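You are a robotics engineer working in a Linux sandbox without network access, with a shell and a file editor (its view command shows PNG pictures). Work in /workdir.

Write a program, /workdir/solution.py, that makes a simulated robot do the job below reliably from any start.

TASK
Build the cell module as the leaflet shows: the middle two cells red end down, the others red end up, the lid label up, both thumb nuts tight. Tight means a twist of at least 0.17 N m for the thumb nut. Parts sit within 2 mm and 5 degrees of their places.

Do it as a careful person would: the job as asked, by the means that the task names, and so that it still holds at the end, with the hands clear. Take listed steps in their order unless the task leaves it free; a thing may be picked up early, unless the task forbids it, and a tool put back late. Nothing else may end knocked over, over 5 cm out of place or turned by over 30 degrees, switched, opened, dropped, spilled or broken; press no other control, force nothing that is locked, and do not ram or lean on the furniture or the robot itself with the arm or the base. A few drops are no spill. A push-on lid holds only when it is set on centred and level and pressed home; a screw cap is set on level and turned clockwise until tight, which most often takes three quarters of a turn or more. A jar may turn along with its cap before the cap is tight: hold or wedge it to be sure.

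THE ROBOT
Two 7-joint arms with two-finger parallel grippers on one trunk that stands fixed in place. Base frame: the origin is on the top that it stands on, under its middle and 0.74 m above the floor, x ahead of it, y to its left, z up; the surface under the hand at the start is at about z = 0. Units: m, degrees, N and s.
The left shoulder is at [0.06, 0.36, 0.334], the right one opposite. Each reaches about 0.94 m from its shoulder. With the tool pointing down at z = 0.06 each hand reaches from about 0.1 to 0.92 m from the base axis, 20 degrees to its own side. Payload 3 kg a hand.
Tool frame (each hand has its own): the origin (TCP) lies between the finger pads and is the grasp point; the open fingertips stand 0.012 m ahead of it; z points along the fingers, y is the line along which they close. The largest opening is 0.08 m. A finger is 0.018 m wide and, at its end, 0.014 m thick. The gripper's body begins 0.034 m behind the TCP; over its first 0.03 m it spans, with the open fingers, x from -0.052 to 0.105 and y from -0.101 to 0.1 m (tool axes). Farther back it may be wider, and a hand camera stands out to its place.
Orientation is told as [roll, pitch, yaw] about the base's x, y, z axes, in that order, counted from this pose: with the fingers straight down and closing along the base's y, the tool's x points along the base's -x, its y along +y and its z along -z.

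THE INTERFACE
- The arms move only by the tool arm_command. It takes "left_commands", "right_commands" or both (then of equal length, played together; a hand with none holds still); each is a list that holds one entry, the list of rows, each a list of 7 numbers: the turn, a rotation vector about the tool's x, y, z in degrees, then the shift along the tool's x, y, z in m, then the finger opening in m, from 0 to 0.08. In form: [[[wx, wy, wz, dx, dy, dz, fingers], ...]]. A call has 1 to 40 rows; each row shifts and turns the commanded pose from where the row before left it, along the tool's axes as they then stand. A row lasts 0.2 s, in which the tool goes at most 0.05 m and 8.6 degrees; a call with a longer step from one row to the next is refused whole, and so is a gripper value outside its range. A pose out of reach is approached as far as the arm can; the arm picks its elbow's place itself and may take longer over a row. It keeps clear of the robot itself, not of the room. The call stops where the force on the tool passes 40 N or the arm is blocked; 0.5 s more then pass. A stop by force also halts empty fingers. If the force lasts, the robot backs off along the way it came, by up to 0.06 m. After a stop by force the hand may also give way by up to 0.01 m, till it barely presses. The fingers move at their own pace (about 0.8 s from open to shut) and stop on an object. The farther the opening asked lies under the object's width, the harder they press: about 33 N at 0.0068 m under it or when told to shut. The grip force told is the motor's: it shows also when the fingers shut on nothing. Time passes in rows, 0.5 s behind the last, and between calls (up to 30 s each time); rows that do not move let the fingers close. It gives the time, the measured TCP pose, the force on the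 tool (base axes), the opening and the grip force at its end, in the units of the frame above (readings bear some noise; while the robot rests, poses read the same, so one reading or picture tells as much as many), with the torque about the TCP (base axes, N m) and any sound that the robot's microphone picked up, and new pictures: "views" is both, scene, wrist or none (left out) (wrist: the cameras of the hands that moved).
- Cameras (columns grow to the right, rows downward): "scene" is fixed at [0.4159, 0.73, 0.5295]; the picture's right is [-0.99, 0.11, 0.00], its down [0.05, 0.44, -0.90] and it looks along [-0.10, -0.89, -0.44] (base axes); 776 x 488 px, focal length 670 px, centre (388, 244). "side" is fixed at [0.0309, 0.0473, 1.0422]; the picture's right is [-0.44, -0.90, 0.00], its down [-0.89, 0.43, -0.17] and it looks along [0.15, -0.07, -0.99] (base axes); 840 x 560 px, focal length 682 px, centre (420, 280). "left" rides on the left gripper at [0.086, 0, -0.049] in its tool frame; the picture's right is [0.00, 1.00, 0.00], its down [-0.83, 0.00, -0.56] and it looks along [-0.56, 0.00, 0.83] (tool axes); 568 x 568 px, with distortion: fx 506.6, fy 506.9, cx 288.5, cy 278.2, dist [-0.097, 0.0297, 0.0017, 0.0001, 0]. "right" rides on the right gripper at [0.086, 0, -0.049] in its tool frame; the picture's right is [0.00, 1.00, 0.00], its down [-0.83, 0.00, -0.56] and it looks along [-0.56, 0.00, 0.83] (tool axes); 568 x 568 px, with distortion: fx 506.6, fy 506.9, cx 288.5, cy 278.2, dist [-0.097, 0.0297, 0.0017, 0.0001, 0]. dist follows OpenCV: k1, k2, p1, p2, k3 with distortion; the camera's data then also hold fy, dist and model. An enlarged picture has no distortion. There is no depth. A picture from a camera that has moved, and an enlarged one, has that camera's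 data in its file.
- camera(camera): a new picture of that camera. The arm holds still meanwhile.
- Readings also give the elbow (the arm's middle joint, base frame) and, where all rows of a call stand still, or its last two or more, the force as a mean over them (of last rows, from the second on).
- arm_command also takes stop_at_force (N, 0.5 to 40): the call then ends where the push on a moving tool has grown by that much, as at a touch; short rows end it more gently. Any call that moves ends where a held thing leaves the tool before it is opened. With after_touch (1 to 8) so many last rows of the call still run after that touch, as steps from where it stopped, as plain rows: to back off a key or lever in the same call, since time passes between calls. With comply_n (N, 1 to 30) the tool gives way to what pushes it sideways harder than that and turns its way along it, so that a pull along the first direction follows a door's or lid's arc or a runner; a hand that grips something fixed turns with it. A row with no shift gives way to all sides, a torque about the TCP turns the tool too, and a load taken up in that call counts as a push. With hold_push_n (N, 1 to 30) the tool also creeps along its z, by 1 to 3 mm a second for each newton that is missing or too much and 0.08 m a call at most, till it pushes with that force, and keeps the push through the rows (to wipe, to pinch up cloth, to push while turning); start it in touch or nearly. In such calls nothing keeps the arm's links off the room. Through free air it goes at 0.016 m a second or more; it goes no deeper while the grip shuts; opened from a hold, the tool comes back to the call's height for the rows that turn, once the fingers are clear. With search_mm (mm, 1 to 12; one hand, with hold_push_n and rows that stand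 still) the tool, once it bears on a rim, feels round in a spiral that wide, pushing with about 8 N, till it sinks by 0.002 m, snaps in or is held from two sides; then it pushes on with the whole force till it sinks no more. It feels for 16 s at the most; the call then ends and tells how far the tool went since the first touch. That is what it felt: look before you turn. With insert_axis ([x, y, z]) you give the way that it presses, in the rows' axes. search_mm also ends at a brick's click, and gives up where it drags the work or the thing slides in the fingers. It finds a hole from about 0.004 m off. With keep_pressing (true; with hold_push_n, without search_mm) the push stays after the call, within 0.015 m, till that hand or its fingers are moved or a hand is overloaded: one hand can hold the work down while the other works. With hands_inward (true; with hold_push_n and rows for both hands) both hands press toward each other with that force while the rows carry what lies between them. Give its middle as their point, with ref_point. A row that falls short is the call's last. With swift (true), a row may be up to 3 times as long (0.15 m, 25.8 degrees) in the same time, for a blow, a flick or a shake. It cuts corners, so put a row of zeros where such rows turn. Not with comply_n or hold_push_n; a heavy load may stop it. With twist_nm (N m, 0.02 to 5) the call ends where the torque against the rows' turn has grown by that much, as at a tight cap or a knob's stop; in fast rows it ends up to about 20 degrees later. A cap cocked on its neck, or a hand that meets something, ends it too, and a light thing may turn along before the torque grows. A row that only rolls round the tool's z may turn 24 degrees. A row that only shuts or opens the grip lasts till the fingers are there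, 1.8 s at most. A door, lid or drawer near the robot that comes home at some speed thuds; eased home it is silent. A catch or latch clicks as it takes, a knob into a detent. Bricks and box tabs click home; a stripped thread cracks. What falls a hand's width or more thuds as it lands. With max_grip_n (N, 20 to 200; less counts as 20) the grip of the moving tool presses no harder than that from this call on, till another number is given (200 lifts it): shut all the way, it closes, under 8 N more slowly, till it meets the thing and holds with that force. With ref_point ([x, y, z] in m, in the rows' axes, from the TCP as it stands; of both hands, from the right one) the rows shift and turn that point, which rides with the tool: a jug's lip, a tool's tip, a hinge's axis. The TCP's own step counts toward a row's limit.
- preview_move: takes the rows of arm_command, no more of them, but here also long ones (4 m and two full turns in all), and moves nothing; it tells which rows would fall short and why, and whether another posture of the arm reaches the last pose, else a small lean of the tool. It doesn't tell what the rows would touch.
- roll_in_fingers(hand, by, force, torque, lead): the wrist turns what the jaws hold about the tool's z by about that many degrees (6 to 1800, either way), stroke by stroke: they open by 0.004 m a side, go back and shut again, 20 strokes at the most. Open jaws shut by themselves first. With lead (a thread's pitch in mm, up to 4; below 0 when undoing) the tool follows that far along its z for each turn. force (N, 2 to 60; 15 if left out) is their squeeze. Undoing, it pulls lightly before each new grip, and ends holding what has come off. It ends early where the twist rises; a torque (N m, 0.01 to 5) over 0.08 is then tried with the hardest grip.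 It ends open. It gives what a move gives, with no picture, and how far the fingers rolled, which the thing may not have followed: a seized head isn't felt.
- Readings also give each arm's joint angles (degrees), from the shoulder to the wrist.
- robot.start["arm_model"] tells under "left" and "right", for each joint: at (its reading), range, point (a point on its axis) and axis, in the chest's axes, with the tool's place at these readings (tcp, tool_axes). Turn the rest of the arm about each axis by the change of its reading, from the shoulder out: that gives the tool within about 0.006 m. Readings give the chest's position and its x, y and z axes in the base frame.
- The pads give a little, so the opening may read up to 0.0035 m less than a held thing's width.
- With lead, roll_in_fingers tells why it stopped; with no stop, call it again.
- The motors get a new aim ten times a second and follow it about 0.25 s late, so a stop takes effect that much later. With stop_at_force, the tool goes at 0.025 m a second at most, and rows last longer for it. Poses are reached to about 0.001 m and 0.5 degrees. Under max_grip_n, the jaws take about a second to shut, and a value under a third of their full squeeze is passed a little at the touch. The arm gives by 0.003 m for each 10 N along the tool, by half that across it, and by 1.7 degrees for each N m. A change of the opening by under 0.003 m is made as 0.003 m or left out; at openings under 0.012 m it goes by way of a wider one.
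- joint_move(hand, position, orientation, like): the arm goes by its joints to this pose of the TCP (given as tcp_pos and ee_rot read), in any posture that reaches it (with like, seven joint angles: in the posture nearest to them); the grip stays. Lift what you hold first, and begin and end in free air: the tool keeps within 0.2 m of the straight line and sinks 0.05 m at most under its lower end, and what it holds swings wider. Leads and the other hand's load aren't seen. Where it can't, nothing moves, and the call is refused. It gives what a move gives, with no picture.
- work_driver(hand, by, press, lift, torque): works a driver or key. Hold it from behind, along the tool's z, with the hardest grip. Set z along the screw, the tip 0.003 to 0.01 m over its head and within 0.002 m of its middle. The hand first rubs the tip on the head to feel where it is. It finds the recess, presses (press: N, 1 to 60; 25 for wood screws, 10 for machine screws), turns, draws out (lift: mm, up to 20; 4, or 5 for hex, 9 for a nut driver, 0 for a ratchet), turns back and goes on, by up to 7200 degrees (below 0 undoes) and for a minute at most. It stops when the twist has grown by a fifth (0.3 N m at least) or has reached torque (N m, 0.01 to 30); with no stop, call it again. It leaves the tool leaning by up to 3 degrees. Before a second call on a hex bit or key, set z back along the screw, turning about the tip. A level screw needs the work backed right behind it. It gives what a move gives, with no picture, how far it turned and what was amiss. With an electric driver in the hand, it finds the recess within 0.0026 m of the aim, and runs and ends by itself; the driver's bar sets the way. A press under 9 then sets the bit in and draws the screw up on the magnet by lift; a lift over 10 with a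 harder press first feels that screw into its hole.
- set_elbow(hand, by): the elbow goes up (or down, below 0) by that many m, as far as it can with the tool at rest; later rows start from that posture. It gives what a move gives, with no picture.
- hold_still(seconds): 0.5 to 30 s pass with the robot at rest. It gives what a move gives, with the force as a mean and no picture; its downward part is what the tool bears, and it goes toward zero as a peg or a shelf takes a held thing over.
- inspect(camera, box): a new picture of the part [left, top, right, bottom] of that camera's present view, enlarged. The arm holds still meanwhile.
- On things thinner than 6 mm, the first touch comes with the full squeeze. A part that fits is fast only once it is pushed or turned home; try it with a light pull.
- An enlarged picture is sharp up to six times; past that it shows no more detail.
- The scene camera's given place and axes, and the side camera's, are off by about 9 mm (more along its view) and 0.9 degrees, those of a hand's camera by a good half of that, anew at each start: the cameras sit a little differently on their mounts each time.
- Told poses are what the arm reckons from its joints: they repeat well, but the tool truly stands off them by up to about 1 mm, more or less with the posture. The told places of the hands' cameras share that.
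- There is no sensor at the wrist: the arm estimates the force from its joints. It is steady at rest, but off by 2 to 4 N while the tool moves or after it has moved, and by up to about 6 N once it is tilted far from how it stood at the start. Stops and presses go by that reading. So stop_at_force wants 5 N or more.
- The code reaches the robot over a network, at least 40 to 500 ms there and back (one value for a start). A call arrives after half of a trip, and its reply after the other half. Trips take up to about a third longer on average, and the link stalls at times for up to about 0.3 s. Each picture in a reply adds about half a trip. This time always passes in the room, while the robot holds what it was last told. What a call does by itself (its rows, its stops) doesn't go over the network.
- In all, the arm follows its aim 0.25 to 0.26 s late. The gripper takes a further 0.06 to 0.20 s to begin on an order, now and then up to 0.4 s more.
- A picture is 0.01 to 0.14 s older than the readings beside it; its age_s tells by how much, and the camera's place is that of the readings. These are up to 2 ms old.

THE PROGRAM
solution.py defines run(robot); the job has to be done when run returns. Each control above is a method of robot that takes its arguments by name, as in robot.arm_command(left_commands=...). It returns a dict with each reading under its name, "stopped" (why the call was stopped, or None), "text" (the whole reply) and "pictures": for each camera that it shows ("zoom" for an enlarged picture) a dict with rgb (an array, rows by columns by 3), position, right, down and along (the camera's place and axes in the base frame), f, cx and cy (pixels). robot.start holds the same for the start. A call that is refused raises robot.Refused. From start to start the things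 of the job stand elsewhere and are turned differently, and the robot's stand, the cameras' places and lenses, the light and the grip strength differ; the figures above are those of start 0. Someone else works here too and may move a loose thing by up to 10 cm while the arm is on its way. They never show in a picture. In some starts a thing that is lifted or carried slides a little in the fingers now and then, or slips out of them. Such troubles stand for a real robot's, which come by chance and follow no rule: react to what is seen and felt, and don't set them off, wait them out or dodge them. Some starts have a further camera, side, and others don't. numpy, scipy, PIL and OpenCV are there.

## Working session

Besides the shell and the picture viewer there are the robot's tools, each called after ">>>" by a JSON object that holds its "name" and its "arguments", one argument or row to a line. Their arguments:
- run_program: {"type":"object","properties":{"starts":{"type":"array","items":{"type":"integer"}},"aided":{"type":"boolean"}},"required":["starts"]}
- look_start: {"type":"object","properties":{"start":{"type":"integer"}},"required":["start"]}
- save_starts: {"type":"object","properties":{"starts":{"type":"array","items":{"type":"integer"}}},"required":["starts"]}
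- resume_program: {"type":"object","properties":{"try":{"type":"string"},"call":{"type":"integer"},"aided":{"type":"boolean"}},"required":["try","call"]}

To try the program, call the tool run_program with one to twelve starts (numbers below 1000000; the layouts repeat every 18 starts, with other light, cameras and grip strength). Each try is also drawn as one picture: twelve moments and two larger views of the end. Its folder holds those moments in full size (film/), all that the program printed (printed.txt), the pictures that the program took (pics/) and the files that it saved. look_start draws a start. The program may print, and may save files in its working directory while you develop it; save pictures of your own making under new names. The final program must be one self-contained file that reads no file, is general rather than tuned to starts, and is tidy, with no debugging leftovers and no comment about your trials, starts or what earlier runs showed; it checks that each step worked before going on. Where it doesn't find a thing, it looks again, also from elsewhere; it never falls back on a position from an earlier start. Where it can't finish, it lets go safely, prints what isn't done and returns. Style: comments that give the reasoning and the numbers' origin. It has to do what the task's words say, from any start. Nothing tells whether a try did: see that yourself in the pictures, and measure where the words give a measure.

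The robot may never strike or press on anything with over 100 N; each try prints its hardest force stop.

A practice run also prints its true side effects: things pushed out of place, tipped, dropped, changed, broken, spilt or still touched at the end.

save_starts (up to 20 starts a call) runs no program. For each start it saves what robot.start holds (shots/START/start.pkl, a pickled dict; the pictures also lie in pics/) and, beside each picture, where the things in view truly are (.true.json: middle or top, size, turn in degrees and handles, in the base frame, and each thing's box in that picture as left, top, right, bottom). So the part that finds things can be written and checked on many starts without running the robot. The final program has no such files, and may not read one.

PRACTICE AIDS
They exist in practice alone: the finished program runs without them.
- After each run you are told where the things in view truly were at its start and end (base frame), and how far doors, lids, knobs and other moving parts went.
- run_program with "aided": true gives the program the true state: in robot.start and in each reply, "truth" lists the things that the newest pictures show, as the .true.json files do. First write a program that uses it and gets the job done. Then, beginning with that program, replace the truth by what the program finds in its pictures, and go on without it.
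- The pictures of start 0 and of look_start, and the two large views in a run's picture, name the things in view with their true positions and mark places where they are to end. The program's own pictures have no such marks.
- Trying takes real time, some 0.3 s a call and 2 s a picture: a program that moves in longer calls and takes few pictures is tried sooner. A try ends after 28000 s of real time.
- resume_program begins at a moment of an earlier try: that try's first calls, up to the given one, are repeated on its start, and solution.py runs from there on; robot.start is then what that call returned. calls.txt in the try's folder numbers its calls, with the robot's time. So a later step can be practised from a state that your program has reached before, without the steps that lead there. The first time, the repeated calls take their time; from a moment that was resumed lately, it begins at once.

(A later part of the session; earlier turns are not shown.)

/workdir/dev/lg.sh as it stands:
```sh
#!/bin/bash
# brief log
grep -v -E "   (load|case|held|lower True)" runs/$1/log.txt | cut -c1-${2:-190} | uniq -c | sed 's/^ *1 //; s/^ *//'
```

>>> {"name": "run_program", "arguments": {
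  "starts": [36,37,38,39,40,41,42,43,44,48,51,53],
  "aided": true
}}

```text
start 36: the program ran to its end; ended at 872 s after 495 calls; force stops 0; side effects: none; picture: runs/028_start36/film.png
truly, at the start (base frame, m): cell case middle [0.132, -0.04, 0.051], turned 8.0 degrees; battery cell middle [0.066, 0.198, 0.035], turned 142.0 degrees; battery cell middle [0.205, 0.134, 0.041], turned -79.0 degrees; battery cell middle [0.245, 0.192, 0.041], turned -79.0 degrees; battery cell middle [0.215, 0.085, 0.041], turned -79.0 degrees; battery cell middle [0.255, 0.143, 0.041], turned -79.0 degrees; battery cell middle [0.256, -0.024, 0.035], turned 134.0 degrees; contact plate middle [0.136, -0.18, 0.004], turned -8.0 degrees; module lid middle [0.259, -0.279, 0.006], turned -173.0 degrees; thumb nut middle [0.301, -0.192, 0.007], turned -126.0 degrees; thumb nut middle [0.328, -0.05, 0.007], turned -87.0 degrees; leaflet middle [0.546, -0.005, 0.133], turned -99.0 degrees; cell block middle [0.23, 0.138, 0.012], turned -79.0 degrees
truly, at the end (base frame, m): cell case middle [0.167, -0.055, 0.051], turned 60.0 degrees; battery cell middle [0.168, -0.027, 0.039], turned -109.0 degrees; battery cell middle [0.143, -0.071, 0.039], turned -34.0 degrees; battery cell middle [0.156, -0.049, 0.039], turned -4.0 degrees; battery cell middle [0.177, -0.061, 0.039], turned -109.0 degrees; battery cell middle [0.19, -0.04, 0.039], turned -93.0 degrees; battery cell middle [0.165, -0.083, 0.039], turned 73.0 degrees; contact plate middle [0.167, -0.056, 0.078], turned 60.0 degrees; module lid middle [0.167, -0.056, 0.088], turned -120.0 degrees; thumb nut middle [0.191, -0.013, 0.1], turned -152.0 degrees; thumb nut middle [0.142, -0.097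, 0.1], turned 86.0 degrees
The module is built and both nuts are tight.

start 37: the program ran to its end; ended at 1159 s after 629 calls; force stops 0; side effects: none; picture: runs/028_start37/film.png
truly, at the start (base frame, m): cell case middle [0.233, 0.02, 0.051], turned 60.0 degrees; battery cell middle [0.179, 0.402, 0.035], turned 109.0 degrees; battery cell middle [0.149, 0.227, 0.041], turned -91.0 degrees; battery cell middle [0.201, 0.276, 0.041], turned -91.0 degrees; battery cell middle [0.148, 0.177, 0.041], turned -91.0 degrees; battery cell middle [0.199, 0.226, 0.041], turned -91.0 degrees; battery cell middle [0.318, 0.165, 0.035], turned 133.0 degrees; contact plate middle [0.127, -0.189, 0.004], turned 92.0 degrees; module lid middle [0.266, -0.123, 0.006], turned -72.0 degrees; thumb nut middle [0.357, 0.102, 0.007], turned 99.0 degrees; thumb nut middle [0.391, 0.018, 0.007], turned 173.0 degrees; leaflet middle [0.558, 0.022, 0.133], turned -95.0 degrees
truly, at the end (base frame, m): cell case middle [0.243, 0.008, 0.051], turned 37.0 degrees; battery cell middle [0.256, 0.032, 0.039], turned 46.0 degrees; battery cell middle [0.216, 0.002, 0.039], turned -9.0 degrees; battery cell middle [0.236, 0.017, 0.039], turned -69.0 degrees; battery cell middle [0.251, -0.003, 0.039], turned -132.0 degrees; battery cell middle [0.271, 0.012, 0.039], turned -177.0 degrees; battery cell middle [0.231, -0.018, 0.039], turned 171.0 degrees; contact plate middle [0.244, 0.007, 0.078], turned 37.0 degrees; module lid middle [0.244, 0.007, 0.088], turned 37.0 degrees; thumb nut middle [0.204, -0.022, 0.1], turned -123.0 degrees; thumb nut middle [0.283, 0.037, 0.1], turned -37.0 degrees
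The module is built and both nuts are tight.

start 38: the program ran to its end; ended at 1108 s after 591 calls; force stops 1, the hardest at 46 N; side effects: none; picture: runs/028_start38/film.png
truly, at the start (base frame, m): cell case middle [0.141, 0.173, 0.051], turned 55.0 degrees; battery cell middle [0.409, 0.198, 0.035], turned -104.0 degrees; battery cell middle [0.268, 0.124, 0.041], turned -86.0 degrees; battery cell middle [0.314, 0.178, 0.041], turned -86.0 degrees; battery cell middle [0.271, 0.074, 0.041], turned -86.0 degrees; battery cell middle [0.318, 0.128, 0.041], turned -86.0 degrees; battery cell middle [0.4, 0.151, 0.035], turned 102.0 degrees; contact plate middle [0.271, -0.112, 0.004], turned 123.0 degrees; module lid middle [0.327, -0.264, 0.006], turned 162.0 degrees; thumb nut middle [0.363, -0.041, 0.007], turned 61.0 degrees; thumb nut middle [0.369, -0.141, 0.007], turned -118.0 degrees; leaflet middle [0.588, -0.049, 0.133], turned -101.0 degrees; cell block middle [0.293, 0.126, 0.012], turned -86.0 degrees
truly, at the end (base frame, m): cell case middle [0.345, -0.037, 0.051], turned 146.0 degrees; battery cell middle [0.332, -0.013, 0.039], turned 108.0 degrees; battery cell middle [0.373, -0.041, 0.039], turned 22.0 degrees; battery cell middle [0.339, -0.048, 0.039], turned 22.0 degrees; battery cell middle [0.352, -0.027, 0.039], turned 134.0 degrees; battery cell middle [0.359, -0.062, 0.039], turned -24.0 degrees; battery cell middle [0.317, -0.034, 0.039], turned -129.0 degrees; contact plate middle [0.345, -0.037, 0.078], turned -35.0 degrees; module lid middle [0.345, -0.037, 0.088], turned -34.0 degrees; thumb nut middle [0.386, -0.065, 0.106], turned -117.0 degrees; thumb nut middle [0.305, -0.009, 0.1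], turned -16.0 degrees
Giving up: no nut was found.
Not done: nut 2.

start 39: the program ran to its end; ended at 840 s after 537 calls; force stops 0; side effects: none; picture: runs/028_start39/film.png
truly, at the start (base frame, m): cell case middle [0.285, -0.055, 0.051], turned -91.0 degrees; battery cell middle [0.101, 0.123, 0.035], turned 79.0 degrees; battery cell middle [0.308, 0.225, 0.041], turned -97.0 degrees; battery cell middle [0.364, 0.269, 0.041], turned -97.0 degrees; battery cell middle [0.302, 0.176, 0.041], turned -97.0 degrees; battery cell middle [0.358, 0.219, 0.041], turned -97.0 degrees; battery cell middle [0.437, 0.116, 0.035], turned 167.0 degrees; contact plate middle [0.21, -0.252, 0.004], turned 65.0 degrees; module lid middle [0.358, -0.243, 0.006], turned 76.0 degrees; thumb nut middle [0.279, 0.093, 0.007], turned -135.0 degrees; thumb nut middle [0.429, 0.012, 0.007], turned 61.0 degrees; leaflet middle [0.59, -0.085, 0.133], turned -89.0 degrees; cell block middle [0.333, 0.222, 0.012], turned -97.0 degrees
truly, at the end (base frame, m): cell case middle [0.283, -0.054, 0.051], turned -103.0 degrees; battery cell middle [0.301, -0.032, 0.039], turned -69.0 degrees; battery cell middle [0.265, -0.076, 0.039], turned 114.0 degrees; battery cell middle [0.271, -0.051, 0.039], turned -116.0 degrees; battery cell middle [0.295, -0.057, 0.039], turned -156.0 degrees; battery cell middle [0.29, -0.081, 0.039], turned -125.0 degrees; battery cell middle [0.276, -0.027, 0.039], turned 21.0 degrees; contact plate middle [0.282, -0.054, 0.078], turned 77.0 degrees; module lid middle [0.282, -0.054, 0.088], turned 77.0 degrees; thumb nut middle [0.272, -0.102, 0.1], turned -158.0 degrees; thumb nut middle [0.294, -0.006, 0.1], turned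 60.0 degrees
The module is built and both nuts are tight.

start 40: the program ran to its end; ended at 941 s after 564 calls; force stops 0; side effects: none; picture: runs/028_start40/film.png
truly, at the start (base frame, m): cell case middle [0.15, -0.065, 0.051], turned -179.0 degrees; battery cell middle [0.196, 0.193, 0.035], turned 144.0 degrees; battery cell middle [0.262, 0.158, 0.041], turned -96.0 degrees; battery cell middle [0.317, 0.203, 0.041], turned -96.0 degrees; battery cell middle [0.257, 0.109, 0.041], turned -96.0 degrees; battery cell middle [0.312, 0.153, 0.041], turned -96.0 degrees; battery cell middle [0.252, 0.015, 0.035], turned 29.0 degrees; contact plate middle [0.206, -0.192, 0.004], turned 171.0 degrees; module lid middle [0.347, -0.134, 0.006], turned -72.0 degrees; thumb nut middle [0.302, -0.03, 0.007], turned 75.0 degrees; thumb nut middle [0.391, -0.03, 0.007], turned 70.0 degrees; leaflet middle [0.528, 0.005, 0.133], turned -88.0 degrees; cell block middle [0.287, 0.156, 0.012], turned -96.0 degrees
truly, at the end (base frame, m): cell case middle [0.153, -0.062, 0.051], turned 171.0 degrees; battery cell middle [0.18, -0.054, 0.039], turned -179.0 degrees; battery cell middle [0.13, -0.046, 0.039], turned -89.0 degrees; battery cell middle [0.154, -0.05, 0.039], turned -74.0 degrees; battery cell middle [0.151, -0.075, 0.039], turned -89.0 degrees; battery cell middle [0.176, -0.079, 0.039], turned -74.0 degrees; battery cell middle [0.126, -0.071, 0.039], turned 80.0 degrees; contact plate middle [0.153, -0.063, 0.078], turned 171.0 degrees; module lid middle [0.153, -0.063, 0.088], turned -9.0 degrees; thumb nut middle [0.104, -0.055, 0.1], turned 56.0 degrees; thumb nut middle [0.201, -0.07, 0.1], turned 13.0 degrees
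The module is built and both nuts are tight.

start 41: the program ran to its end; ended at 961 s after 558 calls; force stops 0; side effects: none; picture: runs/028_start41/film.png
truly, at the start (base frame, m): cell case middle [0.205, 0.005, 0.051], turned -18.0 degrees; battery cell middle [0.118, 0.143, 0.035], turned -116.0 degrees; battery cell middle [0.342, 0.165, 0.041], turned -99.0 degrees; battery cell middle [0.399, 0.207, 0.041], turned -99.0 degrees; battery cell middle [0.334, 0.116, 0.041], turned -99.0 degrees; battery cell middle [0.391, 0.157, 0.041], turned -99.0 degrees; battery cell middle [0.438, -0.095, 0.035], turned -160.0 degrees; contact plate middle [0.26, -0.174, 0.004], turned 135.0 degrees; module lid middle [0.38, -0.208, 0.006], turned -98.0 degrees; thumb nut middle [0.313, -0.062, 0.007], turned 95.0 degrees; thumb nut middle [0.403, 0.021, 0.007], turned 112.0 degrees; leaflet middle [0.59, 0.0, 0.133], turned -95.0 degrees; cell block middle [0.367, 0.161, 0.012], turned -99.0 degrees
truly, at the end (base frame, m): cell case middle [0.264, -0.076, 0.051], turned -27.0 degrees; battery cell middle [0.292, -0.076, 0.039], turned -149.0 degrees; battery cell middle [0.281, -0.099, 0.039], turned -179.0 degrees; battery cell middle [0.269, -0.065, 0.039], turned -96.0 degrees; battery cell middle [0.258, -0.087, 0.039], turned -110.0 degrees; battery cell middle [0.236, -0.076, 0.039], turned -155.0 degrees; battery cell middle [0.247, -0.053, 0.039], turned -97.0 degrees; contact plate middle [0.264, -0.077, 0.078], turned 153.0 degrees; module lid middle [0.263, -0.076, 0.088], turned -27.0 degrees; thumb nut middle [0.308, -0.098, 0.1], turned 9.0 degrees; thumb nut middle [0.22, -0.054, 0.1], turned -110.0 degrees
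The module is built and both nuts are tight.

start 42: the program ran to its end; ended at 940 s after 484 calls; force stops 0; side effects: none; picture: runs/028_start42/film.png
truly, at the start (base frame, m): cell case middle [0.245, 0.081, 0.051], turned -86.0 degrees; battery cell middle [0.033, 0.161, 0.035], turned 161.0 degrees; battery cell middle [0.228, 0.259, 0.041], turned -92.0 degrees; battery cell middle [0.28, 0.307, 0.041], turned -92.0 degrees; battery cell middle [0.227, 0.209, 0.041], turned -92.0 degrees; battery cell middle [0.278, 0.257, 0.041], turned -92.0 degrees; battery cell middle [0.329, 0.057, 0.035], turned -39.0 degrees; contact plate middle [0.117, -0.201, 0.004], turned 147.0 degrees; module lid middle [0.297, -0.116, 0.006], turned -131.0 degrees; thumb nut middle [0.317, 0.131, 0.007], turned -9.0 degrees; thumb nut middle [0.387, -0.013, 0.007], turned 101.0 degrees; leaflet middle [0.519, -0.081, 0.133], turned -89.0 degrees; cell block middle [0.253, 0.258, 0.012], turned -92.0 degrees
truly, at the end (base frame, m): cell case middle [0.244, 0.082, 0.051], turned -87.0 degrees; battery cell middle [0.258, 0.058, 0.039], turned 120.0 degrees; battery cell middle [0.255, 0.108, 0.039], turned -134.0 degrees; battery cell middle [0.257, 0.082, 0.039], turned -134.0 degrees; battery cell middle [0.232, 0.081, 0.039], turned -93.0 degrees; battery cell middle [0.233, 0.056, 0.039], turned 167.0 degrees; battery cell middle [0.23, 0.106, 0.039], turned -156.0 degrees; contact plate middle [0.244, 0.082, 0.078], turned -87.0 degrees; module lid middle [0.244, 0.082, 0.088], turned -87.0 degrees; thumb nut middle [0.247, 0.033, 0.1], turned -89.0 degrees; thumb nut middle [0.241, 0.131, 0.1], turned -93.0 degrees
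The module is built and both nuts are tight.

start 43: the program ran to its end; ended at 940 s after 498 calls; force stops 0; side effects: none; picture: runs/028_start43/film.png
truly, at the start (base frame, m): cell case middle [0.185, -0.081, 0.051], turned -38.0 degrees; battery cell middle [0.098, 0.019, 0.035], turned -82.0 degrees; battery cell middle [0.287, 0.032, 0.041], turned -89.0 degrees; battery cell middle [0.336, 0.083, 0.041], turned -89.0 degrees; battery cell middle [0.288, -0.018, 0.041], turned -89.0 degrees; battery cell middle [0.337, 0.033, 0.041], turned -89.0 degrees; battery cell middle [0.331, -0.087, 0.035], turned -69.0 degrees; contact plate middle [0.163, -0.219, 0.004], turned -23.0 degrees; module lid middle [0.227, -0.378, 0.006], turned 105.0 degrees; thumb nut middle [0.281, -0.092, 0.007], turned 82.0 degrees; thumb nut middle [0.343, -0.152, 0.007], turned 108.0 degrees; leaflet middle [0.559, -0.225, 0.133], turned -83.0 degrees; cell block middle [0.312, 0.033, 0.012], turned -89.0 degrees
truly, at the end (base frame, m): cell case middle [0.189, -0.085, 0.051], turned -45.0 degrees; battery cell middle [0.197, -0.111, 0.039], turned -125.0 degrees; battery cell middle [0.179, -0.059, 0.039], turned -28.0 degrees; battery cell middle [0.197, -0.076, 0.039], turned 2.0 degrees; battery cell middle [0.18, -0.094, 0.039], turned -89.0 degrees; battery cell middle [0.162, -0.076, 0.039], turned -88.0 degrees; battery cell middle [0.215, -0.093, 0.039], turned -84.0 degrees; contact plate middle [0.188, -0.085, 0.078], turned -45.0 degrees; module lid middle [0.188, -0.085, 0.088], turned 135.0 degrees; thumb nut middle [0.224, -0.119, 0.1], turned 81.0 degrees; thumb nut middle [0.154, -0.05, 0.1], turned -116.0 degrees
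The module is built and both nuts are tight.

start 44: the program ran to its end; ended at 1207 s after 566 calls; force stops 0; side effects: none; picture: runs/028_start44/film.png
truly, at the start (base frame, m): cell case middle [0.269, -0.01, 0.051], turned 0.0 degrees; battery cell middle [0.185, 0.287, 0.035], turned -9.0 degrees; battery cell middle [0.285, 0.199, 0.041], turned -100.0 degrees; battery cell middle [0.343, 0.24, 0.041], turned -100.0 degrees; battery cell middle [0.277, 0.15, 0.041], turned -100.0 degrees; battery cell middle [0.335, 0.19, 0.041], turned -100.0 degrees; battery cell middle [0.468, 0.131, 0.035], turned 45.0 degrees; contact plate middle [0.127, -0.213, 0.004], turned -33.0 degrees; module lid middle [0.285, -0.169, 0.006], turned -157.0 degrees; thumb nut middle [0.304, 0.077, 0.007], turned 98.0 degrees; thumb nut middle [0.399, -0.023, 0.007], turned -148.0 degrees; leaflet middle [0.61, 0.048, 0.133], turned -90.0 degrees; cell block middle [0.31, 0.195, 0.012], turned -100.0 degrees
truly, at the end (base frame, m): cell case middle [0.271, -0.009, 0.051], turned -6.0 degrees; battery cell middle [0.297, 0.001, 0.039], turned -29.0 degrees; battery cell middle [0.244, -0.019, 0.039], turned 46.0 degrees; battery cell middle [0.27, -0.021, 0.039], turned -121.0 degrees; battery cell middle [0.272, 0.004, 0.039], turned 119.0 degrees; battery cell middle [0.294, -0.024, 0.039], turned -151.0 degrees; battery cell middle [0.247, 0.006, 0.039], turned 39.0 degrees; contact plate middle [0.271, -0.009, 0.078], turned -6.0 degrees; module lid middle [0.271, -0.01, 0.088], turned 174.0 degrees; thumb nut middle [0.319, -0.014, 0.1], turned 145.0 degrees; thumb nut middle [0.222, -0.004, 0.1], turned -18.0 degrees
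The module is built and both nuts are tight.

start 48: the program ran to its end; ended at 1009 s after 546 calls; force stops 0; side effects: none; picture: runs/028_start48/film.png
truly, at the start (base frame, m): cell case middle [0.1, 0.119, 0.051], turned 11.0 degrees; battery cell middle [0.119, 0.26, 0.035], turned 8.0 degrees; battery cell middle [0.243, 0.172, 0.041], turned -88.0 degrees; battery cell middle [0.291, 0.224, 0.041], turned -88.0 degrees; battery cell middle [0.245, 0.122, 0.041], turned -88.0 degrees; battery cell middle [0.293, 0.174, 0.041], turned -88.0 degrees; battery cell middle [0.401, 0.112, 0.035], turned -79.0 degrees; contact plate middle [0.183, -0.183, 0.004], turned -93.0 degrees; module lid middle [0.326, -0.216, 0.006], turned -103.0 degrees; thumb nut middle [0.268, 0.066, 0.007], turned 179.0 degrees; thumb nut middle [0.394, 0.023, 0.007], turned -71.0 degrees; leaflet middle [0.546, -0.013, 0.133], turned -86.0 degrees
truly, at the end (base frame, m): cell case middle [0.22, -0.031, 0.051], turned 7.0 degrees; battery cell middle [0.243, -0.015, 0.039], turned 61.0 degrees; battery cell middle [0.197, -0.046, 0.039], turned -80.0 degrees; battery cell middle [0.218, -0.019, 0.039], turned 145.0 degrees; battery cell middle [0.221, -0.043, 0.039], turned -77.0 degrees; battery cell middle [0.193, -0.022, 0.039], turned -35.0 degrees; battery cell middle [0.246, -0.04, 0.039], turned -101.0 degrees; contact plate middle [0.22, -0.031, 0.078], turned -173.0 degrees; module lid middle [0.22, -0.031, 0.088], turned -172.0 degrees; thumb nut middle [0.268, -0.025, 0.1], turned -51.0 degrees; thumb nut middle [0.171, -0.037, 0.1], turned -14.0 degrees
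The module is built and both nuts are tight.

start 51: the program ran to its end; ended at 1162 s after 693 calls; force stops 0; side effects: none; picture: runs/028_start51/film.png
truly, at the start (base frame, m): cell case middle [0.121, 0.099, 0.051], turned 83.0 degrees; battery cell middle [0.26, 0.306, 0.01], turned -166.0 degrees; battery cell middle [0.262, 0.18, 0.041], turned -91.0 degrees; battery cell middle [0.313, 0.229, 0.041], turned -91.0 degrees; battery cell middle [0.261, 0.13, 0.041], turned -91.0 degrees; battery cell middle [0.312, 0.179, 0.041], turned -91.0 degrees; battery cell middle [0.402, 0.049, 0.035], turned 111.0 degrees; contact plate middle [0.262, -0.034, 0.004], turned -80.0 degrees; module lid middle [0.26, -0.19, 0.006], turned -121.0 degrees; thumb nut middle [0.319, 0.071, 0.007], turned 78.0 degrees; thumb nut middle [0.347, -0.103, 0.007], turned -49.0 degrees; leaflet middle [0.542, 0.061, 0.133], turned -89.0 degrees; cell block middle [0.287, 0.18, 0.012], turned -91.0 degrees
truly, at the end (base frame, m): cell case middle [0.118, 0.098, 0.051], turned 75.0 degrees; battery cell middle [0.124, 0.071, 0.039], turned -109.0 degrees; battery cell middle [0.112, 0.125, 0.039], turned -31.0 degrees; battery cell middle [0.13, 0.095, 0.039], turned -151.0 degrees; battery cell middle [0.106, 0.102, 0.039], turned -91.0 degrees; battery cell middle [0.136, 0.119, 0.039], turned -107.0 degrees; battery cell middle [0.099, 0.077, 0.039], turned 154.0 degrees; contact plate middle [0.118, 0.099, 0.078], turned -105.0 degrees; module lid middle [0.118, 0.098, 0.088], turned 75.0 degrees; thumb nut middle [0.131, 0.145, 0.1], turned 160.0 degrees; thumb nut middle [0.105, 0.051, 0.1], turned -159.0 degrees
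The module is built and both nuts are tight.

start 53: the program ran to its end; ended at 826 s after 454 calls; force stops 0; side effects: none; picture: runs/028_start53/film.png
truly, at the start (base frame, m): cell case middle [0.336, -0.642, 0.051], turned -104.0 degrees; battery cell middle [0.116, -0.155, 0.035], turned 87.0 degrees; battery cell middle [0.28, -0.251, 0.041], turned -85.0 degrees; battery cell middle [0.325, -0.197, 0.041], turned -85.0 degrees; battery cell middle [0.284, -0.3, 0.041], turned -85.0 degrees; battery cell middle [0.329, -0.246, 0.041], turned -85.0 degrees; battery cell middle [0.3, -0.368, 0.035], turned 51.0 degrees; contact plate middle [0.174, -0.452, 0.004], turned 111.0 degrees; module lid middle [0.096, -0.634, 0.006], turned 96.0 degrees; thumb nut middle [0.299, -0.424, 0.007], turned -159.0 degrees; thumb nut middle [0.302, -0.506, 0.007], turned -94.0 degrees; leaflet middle [0.524, -0.526, 0.133], turned -94.0 degrees; cell block middle [0.304, -0.248, 0.012], turned -85.0 degrees
truly, at the end (base frame, m): cell case middle [0.332, -0.635, 0.051], turned -116.0 degrees; battery cell middle [0.332, -0.607, 0.039], turned 16.0 degrees; battery cell middle [0.333, -0.663, 0.039], turned 129.0 degrees; battery cell middle [0.321, -0.63, 0.039], turned 114.0 degrees; battery cell middle [0.343, -0.64, 0.039], turned -81.0 degrees; battery cell middle [0.311, -0.652, 0.039], turned -110.0 degrees; battery cell middle [0.354, -0.618, 0.039], turned -58.0 degrees; contact plate middle [0.333, -0.636, 0.078], turned 64.0 degrees; module lid middle [0.333, -0.636, 0.088], turned 64.0 degrees; thumb nut middle [0.354, -0.591, 0.1], turned -70.0 degrees; thumb nut middle [0.311, -0.679, 0.1], turned -95.0 degrees
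The module is built and both nuts are tight.
```

```bash
cd /workdir; for s in 36 37 39 40 41 42 43 44 48 51 53; do echo "== $s"; grep -E "wind p|spin|tight|TIGHTEN" runs/028_start$s/log.txt | sed -E 's/^\[[0-9|]*\] *//; s/case \(([-0-9.]*), \[[^]]*\]\)/c\1/; s/TIGHTEN/\nT/' | sed -E 's/wind //; s/slide /s/; s/rel //; s/sum //' | tr '\n' ';' | sed 's/;;/\n/g' | cut -c1-900; echo; done | head -60
```

```text
== 36
;T nut 1 case 66.2;p0.33 g17 s0.3 2178 c67.0 [(100.0, 118.0)];p0.33 g17 s1.5 2226 c67.0 [(100.0, 142.0)];p0.33 g21 s2.3 2274 c66.0 [(100.0, 144.0)];spin 0.0;p0.33 g36 s2.6 2314 c61.0 [(100.0, 153.0)];spin 4.4;tight grip 36 2314 c61.0 [(100.0, 153.0)]
T nut 2 case 61.1;p0.33 g18 s0.6 2178 c61.0 [(100.0, 170.0), (100.0, 154.0)];p0.33 g18 s2.0 2226 c60.0 [(100.0, 9.0), (100.0, 153.0)];p0.33 g18 s2.3 2274 c60.0 [(100.0, 14.0), (100.0, 153.0)];spin 1.0;p0.33 g36 s2.1 2314 c60.0 [(100.0, 32.0), (100.0, 154.0)];spin 0.3;tight grip 36 2314 c60.0 [(100.0, 32.0), (100.0, 154.0)];The module is built and both nuts are tight.;

== 37
;T nut 1 case 59.9;p0.33 g21 s0.3 2178 c61.0 [(100.0, 124.0)];p0.33 g21 s1.3 2226 c61.0 [(100.0, 155.0)];p0.33 g21 s3.2 2274 c61.0 [(100.0, 157.0)];spin 0.7;p0.33 g21 s1.6 2314 c61.0 [(100.0, 158.0)];spin 0.5;p0.20 g21 s1.0 2354 c61.0 [(100.0, 158.0)];spin 0.7;p0.15 g21 s1.0 2394 c61.0 [(100.0, 159.0)];spin 0.0;p0.15 g21 s0.8 2434 c62.0 [(100.0, 160.0)];spin 0.2;p0.10 g22 s0.3 2474 c40.0 [(100.0, 160.0)];spin 21.7;tight grip 22 2474 c40.0 [(100.0, 160.0)]
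T nut 2 case 40.3;p0.33 g21 s0.1 2178 c39.0 [(100.0, 160.0), (100.0, 33.0)];p0.33 g21 s0.9 2226 c39.0 [(100.0, 160.0), (100.0, 66.0)];p0.33 g21 s2.6 2274 c39.0 [(100.0, 160.0), (100.0, 71.0)];p0.33 g21 s1.9 2322 c38.0 [(100.0, 160.0), (100.0, 71.0)];spin 2.4;p0.33 g21 s2.7 2362 c37.0 [(100.0, 160.0), (100.0, 72.0)];spin 0.5;p0.20 g21 s1.6 2402 c37.0 [(100.0, 160.0), (100.0, 73.0)];spin 0.7;p0.15 g21 s1.1 2442 c37.0 [(100.0, 160.0), (100.0, 74.0)];spin 0.2;p0.15 g21 s0.2 2482 c37.0 [(100.0, 160.0), (100.0, 74.0)];spin 0.1;p0.10 g21 s-0.3 2522 c37.0 [(100.0, 160.0), (100.0, 74.0)];spin 0.1;p0.10 g21 s-0.6 2562 c37.0 [(100.0, 160.0), (100.0, 74.0)];spin 0.0;tight grip 21 2562 c37.0 [(100.0, 160.0), (100.0, 74.0)];The module is built and both nuts are tight.;

== 39
;T nut 1 case -91.1;p0.33 g17 s0.5 2178 c-92.0 [(100.0, 162.0)];p0.33 g18 s1.6 2226 c-92.0 [(100.0, 9.0)];p0.33 g18 s2.3 2274 c-92.0 [(100.0, 12.0)];spin 0.9;p0.33 g23 s2.4 2314 c-93.0 [(100.0, 15.0)];spin 0.7;p0.20 g23 s1.2 2354 c-93.0 [(100.0, 17.0)];spin 0.6;p0.15 g23 s1.6 2394 c-98.0 [(100.0, 17.0)];spin 4.1;tight grip 23 2394 c-98.0 [(100.0, 17.0)]
T nut 2 case -97.8;p0.33 g18 s0.7 2178 c-98.0 [(100.0, 4.0), (100.0, 18.0)];p0.33 g18 s0.8 2226 c-98.0 [(100.0, 39.0), (100.0, 18.0)];p0.33 g18 s1.9 2274 c-99.0 [(100.0, 43.0), (100.0, 17.0)];p0.33 g18 s2.8 2322 c-99.0 [(100.0, 43.0), (100.0, 18.0)];spin 1.3;p0.33 g23 s1.8 2362 c-99.0 [(100.0, 51.0), (100.0, 18.0)];spin 0.0;p0.20 g23 s1.3 2402 c-99.0 [(100.0, 53.0), (100.0, 18.0)];spin 0.3;p0.15 g23 s1.3 2442 c-100.0 [(100.0, 53.0), (100.0, 18.0)];spin 0.8;p0.15 g23 s1.1 2482 c-100.0 [(100.0, 54.0), (100.0, 18.0)];spin 0.2;p0.10 g23 s0.8 2522 c-102.0 [(100.0, 54.0), (100.0, 17.0)];spin 1.6;p0.10 g23 s1.0 2562 c-103.0 [(100.0, 55.0), (100.0, 17.0)];spin 0.7;tight grip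 23 2562 c-103.0 [(100.0, 55.0), (100.0, 17.0)];The module is built and both nuts are tight.;

== 40
;T nut 1 case 0.3;p0.33 g18 s0.3 2178 c180.0 [(100.0, 90.0)];p0.33 g18 s1.8 2226 c180.0 [(100.0, 104.0)];p0.33 g17 s1.8 2274 c179.0 [(100.0, 106.0)];spin 0.9;p0.33 g28 s2.6 2314 c179.0 [(100.0, 115.0)];spin 0.5;tight grip 28 2314 c179.0 [(100.0, 115.0)]
T nut 2 case -1.7;p0.33 g16 s0.8 2178 c178.0 [(100.0, 115.0), (100.0, 100.0)];p0.33 g18 s0.6 2226 c178.0 [(100.0, 115.0), (100.0, 137.0)];p0.33 g17 s1.5 2274 c177.0 [(100.0, 115.0), (100.0, 140.0)];p0.33 g18 s2.0 2322 c177.0 [(100.0, 115.0), (100.0, 141.0)];spin 1.5;p0.33 g28 s1.5 2362 c176.0 [(100.0, 115.0), (100.0, 155.0)];spin 0.7;p0.20 g27 s1.2 2402 c176.0 [(100.0, 115.0), (100.0, 158.0)];spin 0.3;p0.15 g28 s0.9 2442 c176.0 [(100.0, 116.0), (100.0, 158.0)];spin 0.3;p0.15 g28 s0.7 2482 c171.0 [(100.0, 115.0), (100.0, 158.0)];spin 4.2;tight grip 28 2482 c171.0 [(100.0, 115.0), (100.0, 158.0)];The module is built and both nuts are tight.;

== 41
;T nut 1 case -17.3;p0.33 g18 s0.6 2178 c-17.0 [(100.0, 40.0)];p0.33 g19 s0.8 2226 c-17.0 [(100.0, 69.0)];p0.33 g19 s1.3 2274 c-18.0 [(100.0, 69.0)];p0.33 g19 s1.8 2322 c-18.0 [(100.0, 70.0)];p0.33 g19 s1.9 2370 c-19.0 [(100.0, 71.0)];spin 1.1;p0.33 g33 s2.0 2410 c-20.0 [(100.0, 83.0)];spin 1.1;tight grip 33 2410 c-20.0 [(100.0, 83.0)]
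T nut 2 case -18.8;p0.33 g19 s0.2 2178 c-20.0 [(100.0, 93.0), (100.0, 83.0)];p0.33 g19 s1.3 2226 c-20.0 [(100.0, 127.0), (100.0, 83.0)];p0.33 g19 s1.6 2274 c-22.0 [(100.0, 128.0), (100.0, 83.0)];spin 3.6;p0.33 g32 s1.7 2314 c-27.0 [(100.0, 144.0), (100.0, 83.0)];spin 4.4;tight grip 32 2314 c-27.0 [(100.0, 144.0), (100.0, 83.0)];The module is built and both nuts are tight.;

== 42
;T nut 1 case -85.8;p0.33 g20 s0.2 2178 c-86.0 [(100.0, 142.0)];p0.33 g20 s1.4 2226 c-86.0 [(100.0, 168.0)];p0.33 g20 s1.8 2274 c-87.0 [(100.0, 169.0)];spin 0.3;p0.33 g42 s1.6 2314 c-88.0 [(100.0, 6.0)];spin 1.1;tight grip 42 2314 c-88.0 [(100.0, 6.0)]
T nut 2 case -87.2;p0.33 g20 s0.7 2178 c-87.0 [(100.0, 126.0), (100.0, 6.0)];p0.33 g20 s0.9 2226 c-87.0 [(100.0, 155.0), (100.0, 6.0)];p0.33 g20 s2.4 2274 c-87.0 [(100.0, 157.0), (100.0, 6.0)];p0.33 g20 s2.0 2322 c-87.0 [(100.0, 160.0), (100.0, 6.0)];spin 0.4;p0.33 g42 s1.6 2362 c-87.0 [(100.0, 2.0), (100.0, 6.0)];spin 0.0;tight grip 42 2362 c-87.0 [(100.0, 2.0), (100.0, 6.0)];The module is built and both nuts are tight.;

== 43
;T nut 1 case -38.1;p0.33 g17 s0.1 2178 c-39.0 [(100.0, 27.0)];p0.33 g18 s1.4 2226 c-39.0 [(100.0, 55.0)];p0.33 g17 s1.2 2274 c-40.0 [(100.0, 57.0)];p0.33 g18 s1.5 2322 c-41.0 [(100.0, 58.0)];p0.33 g17 s1.9 2370 c-41.0 [(100.0, 60.0)];spin 3.0;p0.33 g29 s2.3 2410 c-41.0 [(100.0, 72.0)];spin 0.4;tight grip 29 2410 c-41.0 [(100.0, 72.0)]
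T nut 2 case -40.7;p0.33 g17 s0.4 2178 c-43.0 [(100.0, 5.0), (100.0, 71.0)];p0.33 g17 s1.0 2226 c-43.0 [(100.0, 33.0), (100.0, 71.0)];p0.33 g18 s1.9 2274 c-43.0 [(100.0, 37.0), (100.0, 71.0)];p0.33 g18 s2.1 2322 c-43.0 [(100.0, 41.0), (100.0, 72.0)];spin 2.4;p0.33 g30 s1.9 2362 c-45.0 [(100.0, 54.0), (100.0, 71.0)];spin 1.2;tight grip 30 2362 c-45.0 [(100.0, 54.0), (100.0, 71.0)];The module is built and both nuts are tight.;

== 44
;T nut 1 case -1.2;p0.33 g18 s0.1 2178 c-2.0 [(100.0, 150.0)];p0.33 g18 s1.8 2226 c-2.0 [(100.0, 174.0)];p0.33 g19 s2.3 2274 c-2.0 [(100.0, 178.0)];spin 0.4;p0.33 g39 s2.5 2314 c-2.0 [(100.0, 12.0)];spin 0.3;tight grip 39 2314 c-2.0 [(100.0, 12.0)]
T nut 2 case -1.3;p0.33 g18 s0.3 2178 c-3.0 [(100.0, 157.0), (100.0, 12.0)];p0.33 g18 s1.2 2226 c-3.0 [(100.0, 3.0), (100.0, 12.0)];p0.33 g18 s1.6 2274 c-3.0 [(100.0, 9.0), (100.0, 12.0)];p0.33 g18 s2.3 2322 c-3.0 [(100.0, 10.0), (100.0, 12.0)];spin 1.4;p0.33 g38 s1.6 2362 c-6.0 [(100.0, 29.0), (100.0, 12.0)];spin 2.6;tight grip 38 2362 c-6.0 [(100.0, 29.0), (100.0, 12.0)];The module is built and both nuts are tight.;

== 48
;T nut 1 case 17.0;p0.33 g21 s0.5 2178 c12.0 [(100.0, 154.0)];p0.33 g21 s1.2 2226 c12.0 [(100.0, 4.0)];p0.33 g16 s1.9 2274 c11.0 [(100.0, 5.0)];p0.33 g17 s1.6 2322 c9.0 [(100.0, 7.0)];spin 8.3;p0.33 g44 s1.8 2362 c8.0 [(100.0, 22.0)];spin 0.6;tight grip 44 2362 c8.0 [(100.0, 22.0)]
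T nut 2 case 7.7;p0.33 g17 s0.2 2178 c8.0 [(100.0, 4.0), (100.0, 22.0)];p0.33 g16 s1.2 2226 c8.0 [(100.0, 32.0), (100.0, 22.0)];p0.33 g21 s2.6 2274 c8.0 [(100.0, 36.0), (100.0, 22.0)];p0.33 g17 s1.6 2322 c7.0 [(100.0, 36.0), (100.0, 21.0)];spin 0.3;p0.33 g43 s2.0 2362 c7.0 [(100.0, 58.0), (100.0, 21.0)];spin 0.1;tight grip 43 2362 c7.0 [(100.0, 58.0), (100.0, 21.0)];The module is built and both nuts are tight.;

== 51
;T nut 1 case -97.8;p0.33 g18 s0.1 2178 c82.0 [(100.0, 57.0)];p0.33 g18 s1.0 2226 c82.0 [(100.0, 82.0)];p0.33 g18 s1.9 2274 c82.0 [(100.0, 82.0)];p0.33 g18 s2.2 2322 c82.0 [(100.0, 83.0)];spin 0.6;p0.33 g27 s1.9 2362 c81.0 [(100.0, 92.0)];spin 1.7;p0.20 g27 s2.0 2402 c80.0 [(100.0, 93.0)];spin 0.0;p0.15 g27 s1.5 2442 c79.0 [(100.0, 94.0)];spin 1.6;p0.15 g27 s0.9 2482 c78.0 [(100.0, 94.0)];spin 0.2;p0.10 g27 s0.6 2522 c78.0 [(100.0, 94.0)];spin 0.0;p0.10 g27 s1.0 2562 c78.0 [(100.0, 95.0)];spin 0.4;tight grip 27 2562 c78.0 [(100.0, 95.0)]
T nut 2 case -102.0;p0.33 g16 s1.3 2178 c77.0 [(100.0, 95.0), (100.0, 178.0)];p0.33 g17 s1.7 2226 c77.0 [(100.0, 95.0), (100.0, 27.0)];spin 0.8;p0.33 g27 s2.4 2266 c77.0 [(100.0, 95.0), (100.0, 48.0)];spin 0.4;p0.20 g27 s1.6 2306 c77.0 [(100.0, 95.0), (100.0, 52.0)];spin 0.1;p0.15 g27 s1.4 2346 c76.0 [(100.0, 95.0), (100.0, 53.0)];spin 0.7;p0.15 g27 s1.3 2386 c75.0 [(100.0, 95.0), (100.0, 53.0)];spin 0.9;p0.10 g27 s1.1 2426 c75.0 [(100.0, 95.0), (100.0, 53.0)];spin 0.1;p0.10 g27 s0.8 2466 c75.0 [(100.0, 95.0), (100.0, 54.0)];spin 0.1;tight grip 27 2466 c75.0 [(100.0, 95.0), (100.0, 54.0)];The module is built and both nuts are tight.;

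== 53
;T nut 1 case 75.1;p0.33 g19 s0.1 2178 c-104.0 [(100.0, 112.0)];p0.33 g18 s1.6 2226 c-104.0 [(100.0, 140.0)];p0.33 g18 s1.5 2274 c-105.0 [(100.0, 142.0)];spin 0.9;p0.33 g38 s1.4 2314 c-105.0 [(100.0, 159.0)];spin 0.0;tight grip 38 2314 c-105.0 [(100.0, 159.0)]
T nut 2 case 74.6;p0.33 g18 s0.3 2178 c-107.0 [(100.0, 84.0), (100.0, 160.0)];p0.33 g18 s1.2 2226 c-107.0 [(100.0, 113.0), (100.0, 160.0)];p0.33 g18 s1.6 2274 c-108.0 [(100.0, 120.0), (100.0, 159.0)];p0.33 g18 s1.8 2322 c-109.0 [(100.0, 121.0), (100.0, 159.0)];spin 3.6;p0.33 g38 s1.9 2362 c-116.0 [(100.0, 134.0), (100.0, 159.0)];spin 6.9;tight grip 38 2362 c-116.0 [(100.0, 134.0), (100.0, 159.0)];The module is built and both nuts are tight.;
```

```bash
cd /workdir; dev/lg.sh 028_start38 170 | tail -48
```

```text
[230|55]   sits cell 1 True [58 21 18 14 15 13] #22
[230|56] PICK cellD (314.2,178.0,41.0) right yaw 135 lean 0 CANDLE q[67, 18, -2, -117, 1, 135, -26] hold (0.0,0.0,28.0) #23
[274|61]   sits cell 2 True [48 33 19 18 16 13] #25
[274|61] PICK cellU (267.9,124.7,41.2) right yaw 180 lean 0 q[65, 8, 1, -131, 0, 140, -68] hold (0.0,0.0,28.0) #26
[306|64]   sits cell 3 True [61 16 20 11  8  3] #28
[306|64] PICK cellU (317.9,128.1,41.1) right yaw 165 lean 0 q[67, 12, -5, -126, 2, 138, -59] hold (0.0,0.0,28.0) #29
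[351|68]   sits cell 4 True [51 10 21 10  3  2] #31
[351|68] PICK cellU (409.5,198.8,35.0) right yaw 120 lean 0 CANDLE q[58, 28, 0, -101, 0, 129, -17] hold (0.0,0.0,28.0) #32
[384|73]   sits cell 5 True [47 17 23 20 10  9] #34
[384|74] PICK cellU (400.4,151.1,35.1) right yaw 150 lean 0 CANDLE q[60, 21, -4, -112, 2, 133, -50] hold (0.0,0.0,28.0) #35
[418|75]   sits cell 6 True [72 13 11  8  3  1] #37
[418|75] PICK plate (271.8,-112.5,0.2) right yaw 123 lean 0 CANDLE q[48, -14, 1, -170, 1, 155, -29] hold (0.0,0.0,13.5) #38
[450|78]   sits the plate True [63  8  4  7  3  4] #40
[450|78] PICK lid (327.8,-264.5,0.1) right yaw 162 lean 0 CANDLE q[-37, -54, 77, -171, 71, 123, -143] hold (0.0,0.0,13.5) #41
[484|80]   sits the lid True [32 13  4  3  5  3] #43
[484|80] PICK nutU (363.4,-41.0,0.0) right yaw 180 lean 0 CANDLE q[52, 3, -6, -149, 1, 152, -89] hold (0.0,0.0,13.4) #44
it fell short
nut 1: a turn was stopped: it fell short; trying again
right a move was stopped: stopped (right hand): the force on the tool passed its limit at 46 N ( [58, 13, 22, -132, -10, 145, -85] [54, 17, 32, -132, -15, 146, -113
nut 1: a move was stopped: stopped (right hand): the force on the tool passed its limit at 46 N (the readings are from after the stop); the commanded pose is now the meas
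nut 1: the case is not where it was; trying again
2       right a move was refused: it found no way there; nothing moved [-16, -10, 71, -148, -5, 111, 146] [-7, 37, 103, -138, -43, 120, 139]
right a move was stopped: stopped (right hand): the held thing left the tool; the commanded pose [23, -10, 36, -134, -12, 106, 133] [-7, 37, 103, -138, -43, 120, 13
nut 1: a move was stopped: stopped (right hand): the held thing left the tool; the commanded pose is now the measured one; trying again
[601|96] DROP nut tool (309.4,-28.8,283.6) from (362.9,-40.5,0.0) now (387.0,-67.0,106.0) t0 (369.0,-141.0,7.0) t0
[627|100] DRAG nutU (370.0,-150.0) -0 -> -0
[627|100] PICK nutU (371.0,-143.4,0.0) right yaw -45 lean 10 q[32, -5, 1, -158, 20, 150, 106] hold (-2.6,0.0,14.6) #63
[653|101] PICK nutU (370.0,-150.1,0.0) left yaw -135 lean 0 q[-58, 24, -1, -117, 0, 141, 121] hold (0.0,0.0,13.4) #65
nut 1: the case or the nut has shifted; trying again
[684|103] SET_DOWN (369.9,-149.8,12.9) left yaw -135 lean 5 q[-68, 24, 8, -116, 3, 139, 118] #67
["stopped in row 6 (left hand): the force on the tool changed by as much as was asked; the commanded pose now 
[703|104] PICK nutU (371.1,-150.1,0.0) left yaw -135 lean 0 q[-58, 24, -1, -117, 1, 141, 121] hold (0.0,0.0,13.4) #69
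["stopped in row 2 (left hand): the force on the tool changed by as much as was asked; the commanded pose now 
[737|107]   sits nut 1 True [50 11  9 14  2  0] #71
[737|107] TIGHTEN nut 1 case -34.6
winding left yaw 30 lean 0 q[-60, 4, 3, -148, 0, 152, -41] sweep 270
[834|108]   wind p0.33 g18 slide 0.1 sum 2178 case (146.0, [0.346, -0.037]) rel [(106.0, 83.0), (100.0, 124.0)]
[843|108]   wind p0.33 g17 slide 1.4 sum 2226 case (146.0, [0.346, -0.037]) rel [(106.0, 83.0), (100.0, 147.0)]
[851|108]   wind p0.33 g18 slide 2.0 sum 2274 case (146.0, [0.346, -0.037]) rel [(106.0, 83.0), (100.0, 148.0)]
[853|109]   spin 0.5
[862|109]   wind p0.33 g36 slide 2.4 sum 2314 case (146.0, [0.345, -0.037]) rel [(106.0, 83.0), (100.0, 162.0)]
[863|109]   spin 0.4
[865|109]   tight grip 36 sum 2314 case (146.0, [0.345, -0.037]) rel [(106.0, 83.0), (100.0, 162.0)]
[874|110]   sits nut 1 True [57  5  7  6  3  1] #75
2       path right 4
Giving up: no nut was found.
Not done: nut 2.
[1108|141] end 103
```

```bash
cd /workdir; head -12 runs/028_start38/log.txt | cut -c1-260; grep -n -A14 "PICK nutU (363" runs/028_start38/log.txt | cut -c1-260; grep -A8 "PICK nutU (370.0" runs/028_start38/log.txt | cut -c1-200; awk '$0 ~ / (50[0-9]|51[0-9]|52[0-9])\.[0-9]/' runs/028_start38/calls.txt | cut -c1-250 | head -20
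```

```text
      path left 4
      path right 4
      path right 4
[135|43] survey ['right', 'left'] block(292,125) case(141,172) cellD(272,74) cellD(315,176) cellU(268,123) cellU(319,128) cellU(402,151) cellU(411,198) lid(328,-264) nutU(363,-41) nutU(370,-147) plate(272,-112) ['(3.6,-9.5,-2.3)', '(1.4,4.2,4.1)']
[135|47] DRAG case (140.0,160.0) 55 -> -5
[135|47] PICK case (140.7,171.8,1.0) right yaw 115 lean 0 CANDLE q[43, 3, 41, -137, -3, 140, 16] hold (-24.5,-42.4,75.0) #18
[186|48]   held w 0.0106 36.0
[194|48] PICK cellD (272.3,74.0,41.0) right yaw 60 lean 0 CANDLE q[62, 2, 1, -140, 0, 142, 49] hold (0.0,0.0,28.0) #20
[208|49]   held w 0.0205 36.3
[213|50]   load (0.2,0.1,28.2) tilt 0.4 sup 0.52  err(-0.3,-0.3,0.1) tilt 180 #21
[213|50]   case (140.3,164.4) 1.0  err(0.3,0.4,0.4) tilt 0 dyaw -0.0
[220|50]   lower True dz -0.4 [0.2, -1.5, -0.8]
64:[484|80] PICK nutU (363.4,-41.0,0.0) right yaw 180 lean 0 CANDLE q[52, 3, -6, -149, 1, 152, -89] hold (0.0,0.0,13.4) #44
65-[497|80]   held w 0.0239 36.4
66-[503|81]   load (0.0,-0.0,12.7) tilt -0.0 sup 0.38  err(0.3,-0.3,0.1) tilt 0 #45
67-[503|82]   case (139.9,164.7) 0.5  err(-0.1,0.7,1.5) tilt 0 dyaw -0.5
68-[507|82]   lower True dz -0.9 [0.8, -5.3, 0.3]
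69-      it fell short
70-nut 1: a turn was stopped: it fell short; trying again
71-      right a move was stopped: stopped (right hand): the force on the tool passed its limit at 46 N ( [58, 13, 22, -132, -10, 145, -85] [54, 17, 32, -132, -15, 146, -113]
72-nut 1: a move was stopped: stopped (right hand): the force on the tool passed its limit at 46 N (the readings are from after the stop); the commanded pose is now the measured one; trying again
73-[524|84]   load (-5.3,0.0,18.4) tilt -17.1 sup 0.31  err(-3.4,1.1,-1.6) tilt 13 #46
74-nut 1: the case is not where it was; trying again
75-[534|88]   load (-11.0,-0.1,19.5) tilt -35.8 sup 0.22  err(-5.0,0.3,-2.9) tilt 38 #47
76-[538|88]   load (-11.0,-0.1,19.5) tilt -35.8 sup 0.16  err(-2.5,5.2,-2.5) tilt 38 #48
77-[543|89]   load (-11.0,-0.1,19.5) tilt -35.8 sup 0.25  err(-3.8,4.1,-2.9) tilt 38 #49
78-[547|90]   load (-11.0,-0.1,20.6) tilt -35.8 sup 0.20  err(-2.6,5.3,-2.8) tilt 33 #50
[653|101] PICK nutU (370.0,-150.1,0.0) left yaw -135 lean 0 q[-58, 24, -1, -117, 0, 141, 121] hold (0.0,0.0,13.4) #65
[672|101]   held w 0.0239 35.9
[680|102]   load (-1.2,0.2,12.8) tilt -5.3 sup 0.41  err(0.6,-0.2,0.9) tilt 0 #66
[680|103]   case (347.1,-39.0) -35.5  err(0.1,-1.0,1.2) tilt 0 dyaw -0.5
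nut 1: the case or the nut has shifted; trying again
[684|103] SET_DOWN (369.9,-149.8,12.9) left yaw -135 lean 5 q[-68, 24, 8, -116, 3, 139, 118] #67
[690|103]   load (-1.2,0.2,12.8) tilt -5.3 sup 0.37  err(1.0,-0.8,0.7) tilt 5 #67
      ["stopped in row 6 (left hand): the force on the tool changed by as much as was asked; the commanded pose now 
[698|103]   lower True dz 1.1 [-1.4, -0.2, 1.3]
250 501.7 s joint_move
251 502.9 s hold_still
252 503.1 s camera
253 505.5 s arm_command
254 507.3 s arm_command
255 508.6 s arm_command
256 509.8 s hold_still
257 511.0 s hold_still
258 512.2 s arm_command
259 513.9 s joint_move
260 515.1 s hold_still
261 516.3 s hold_still
262 517.5 s hold_still
263 521.0 s joint_move
264 522.6 s joint_move
265 523.8 s hold_still
266 524.0 s camera
267 529.6 s hold_still
```

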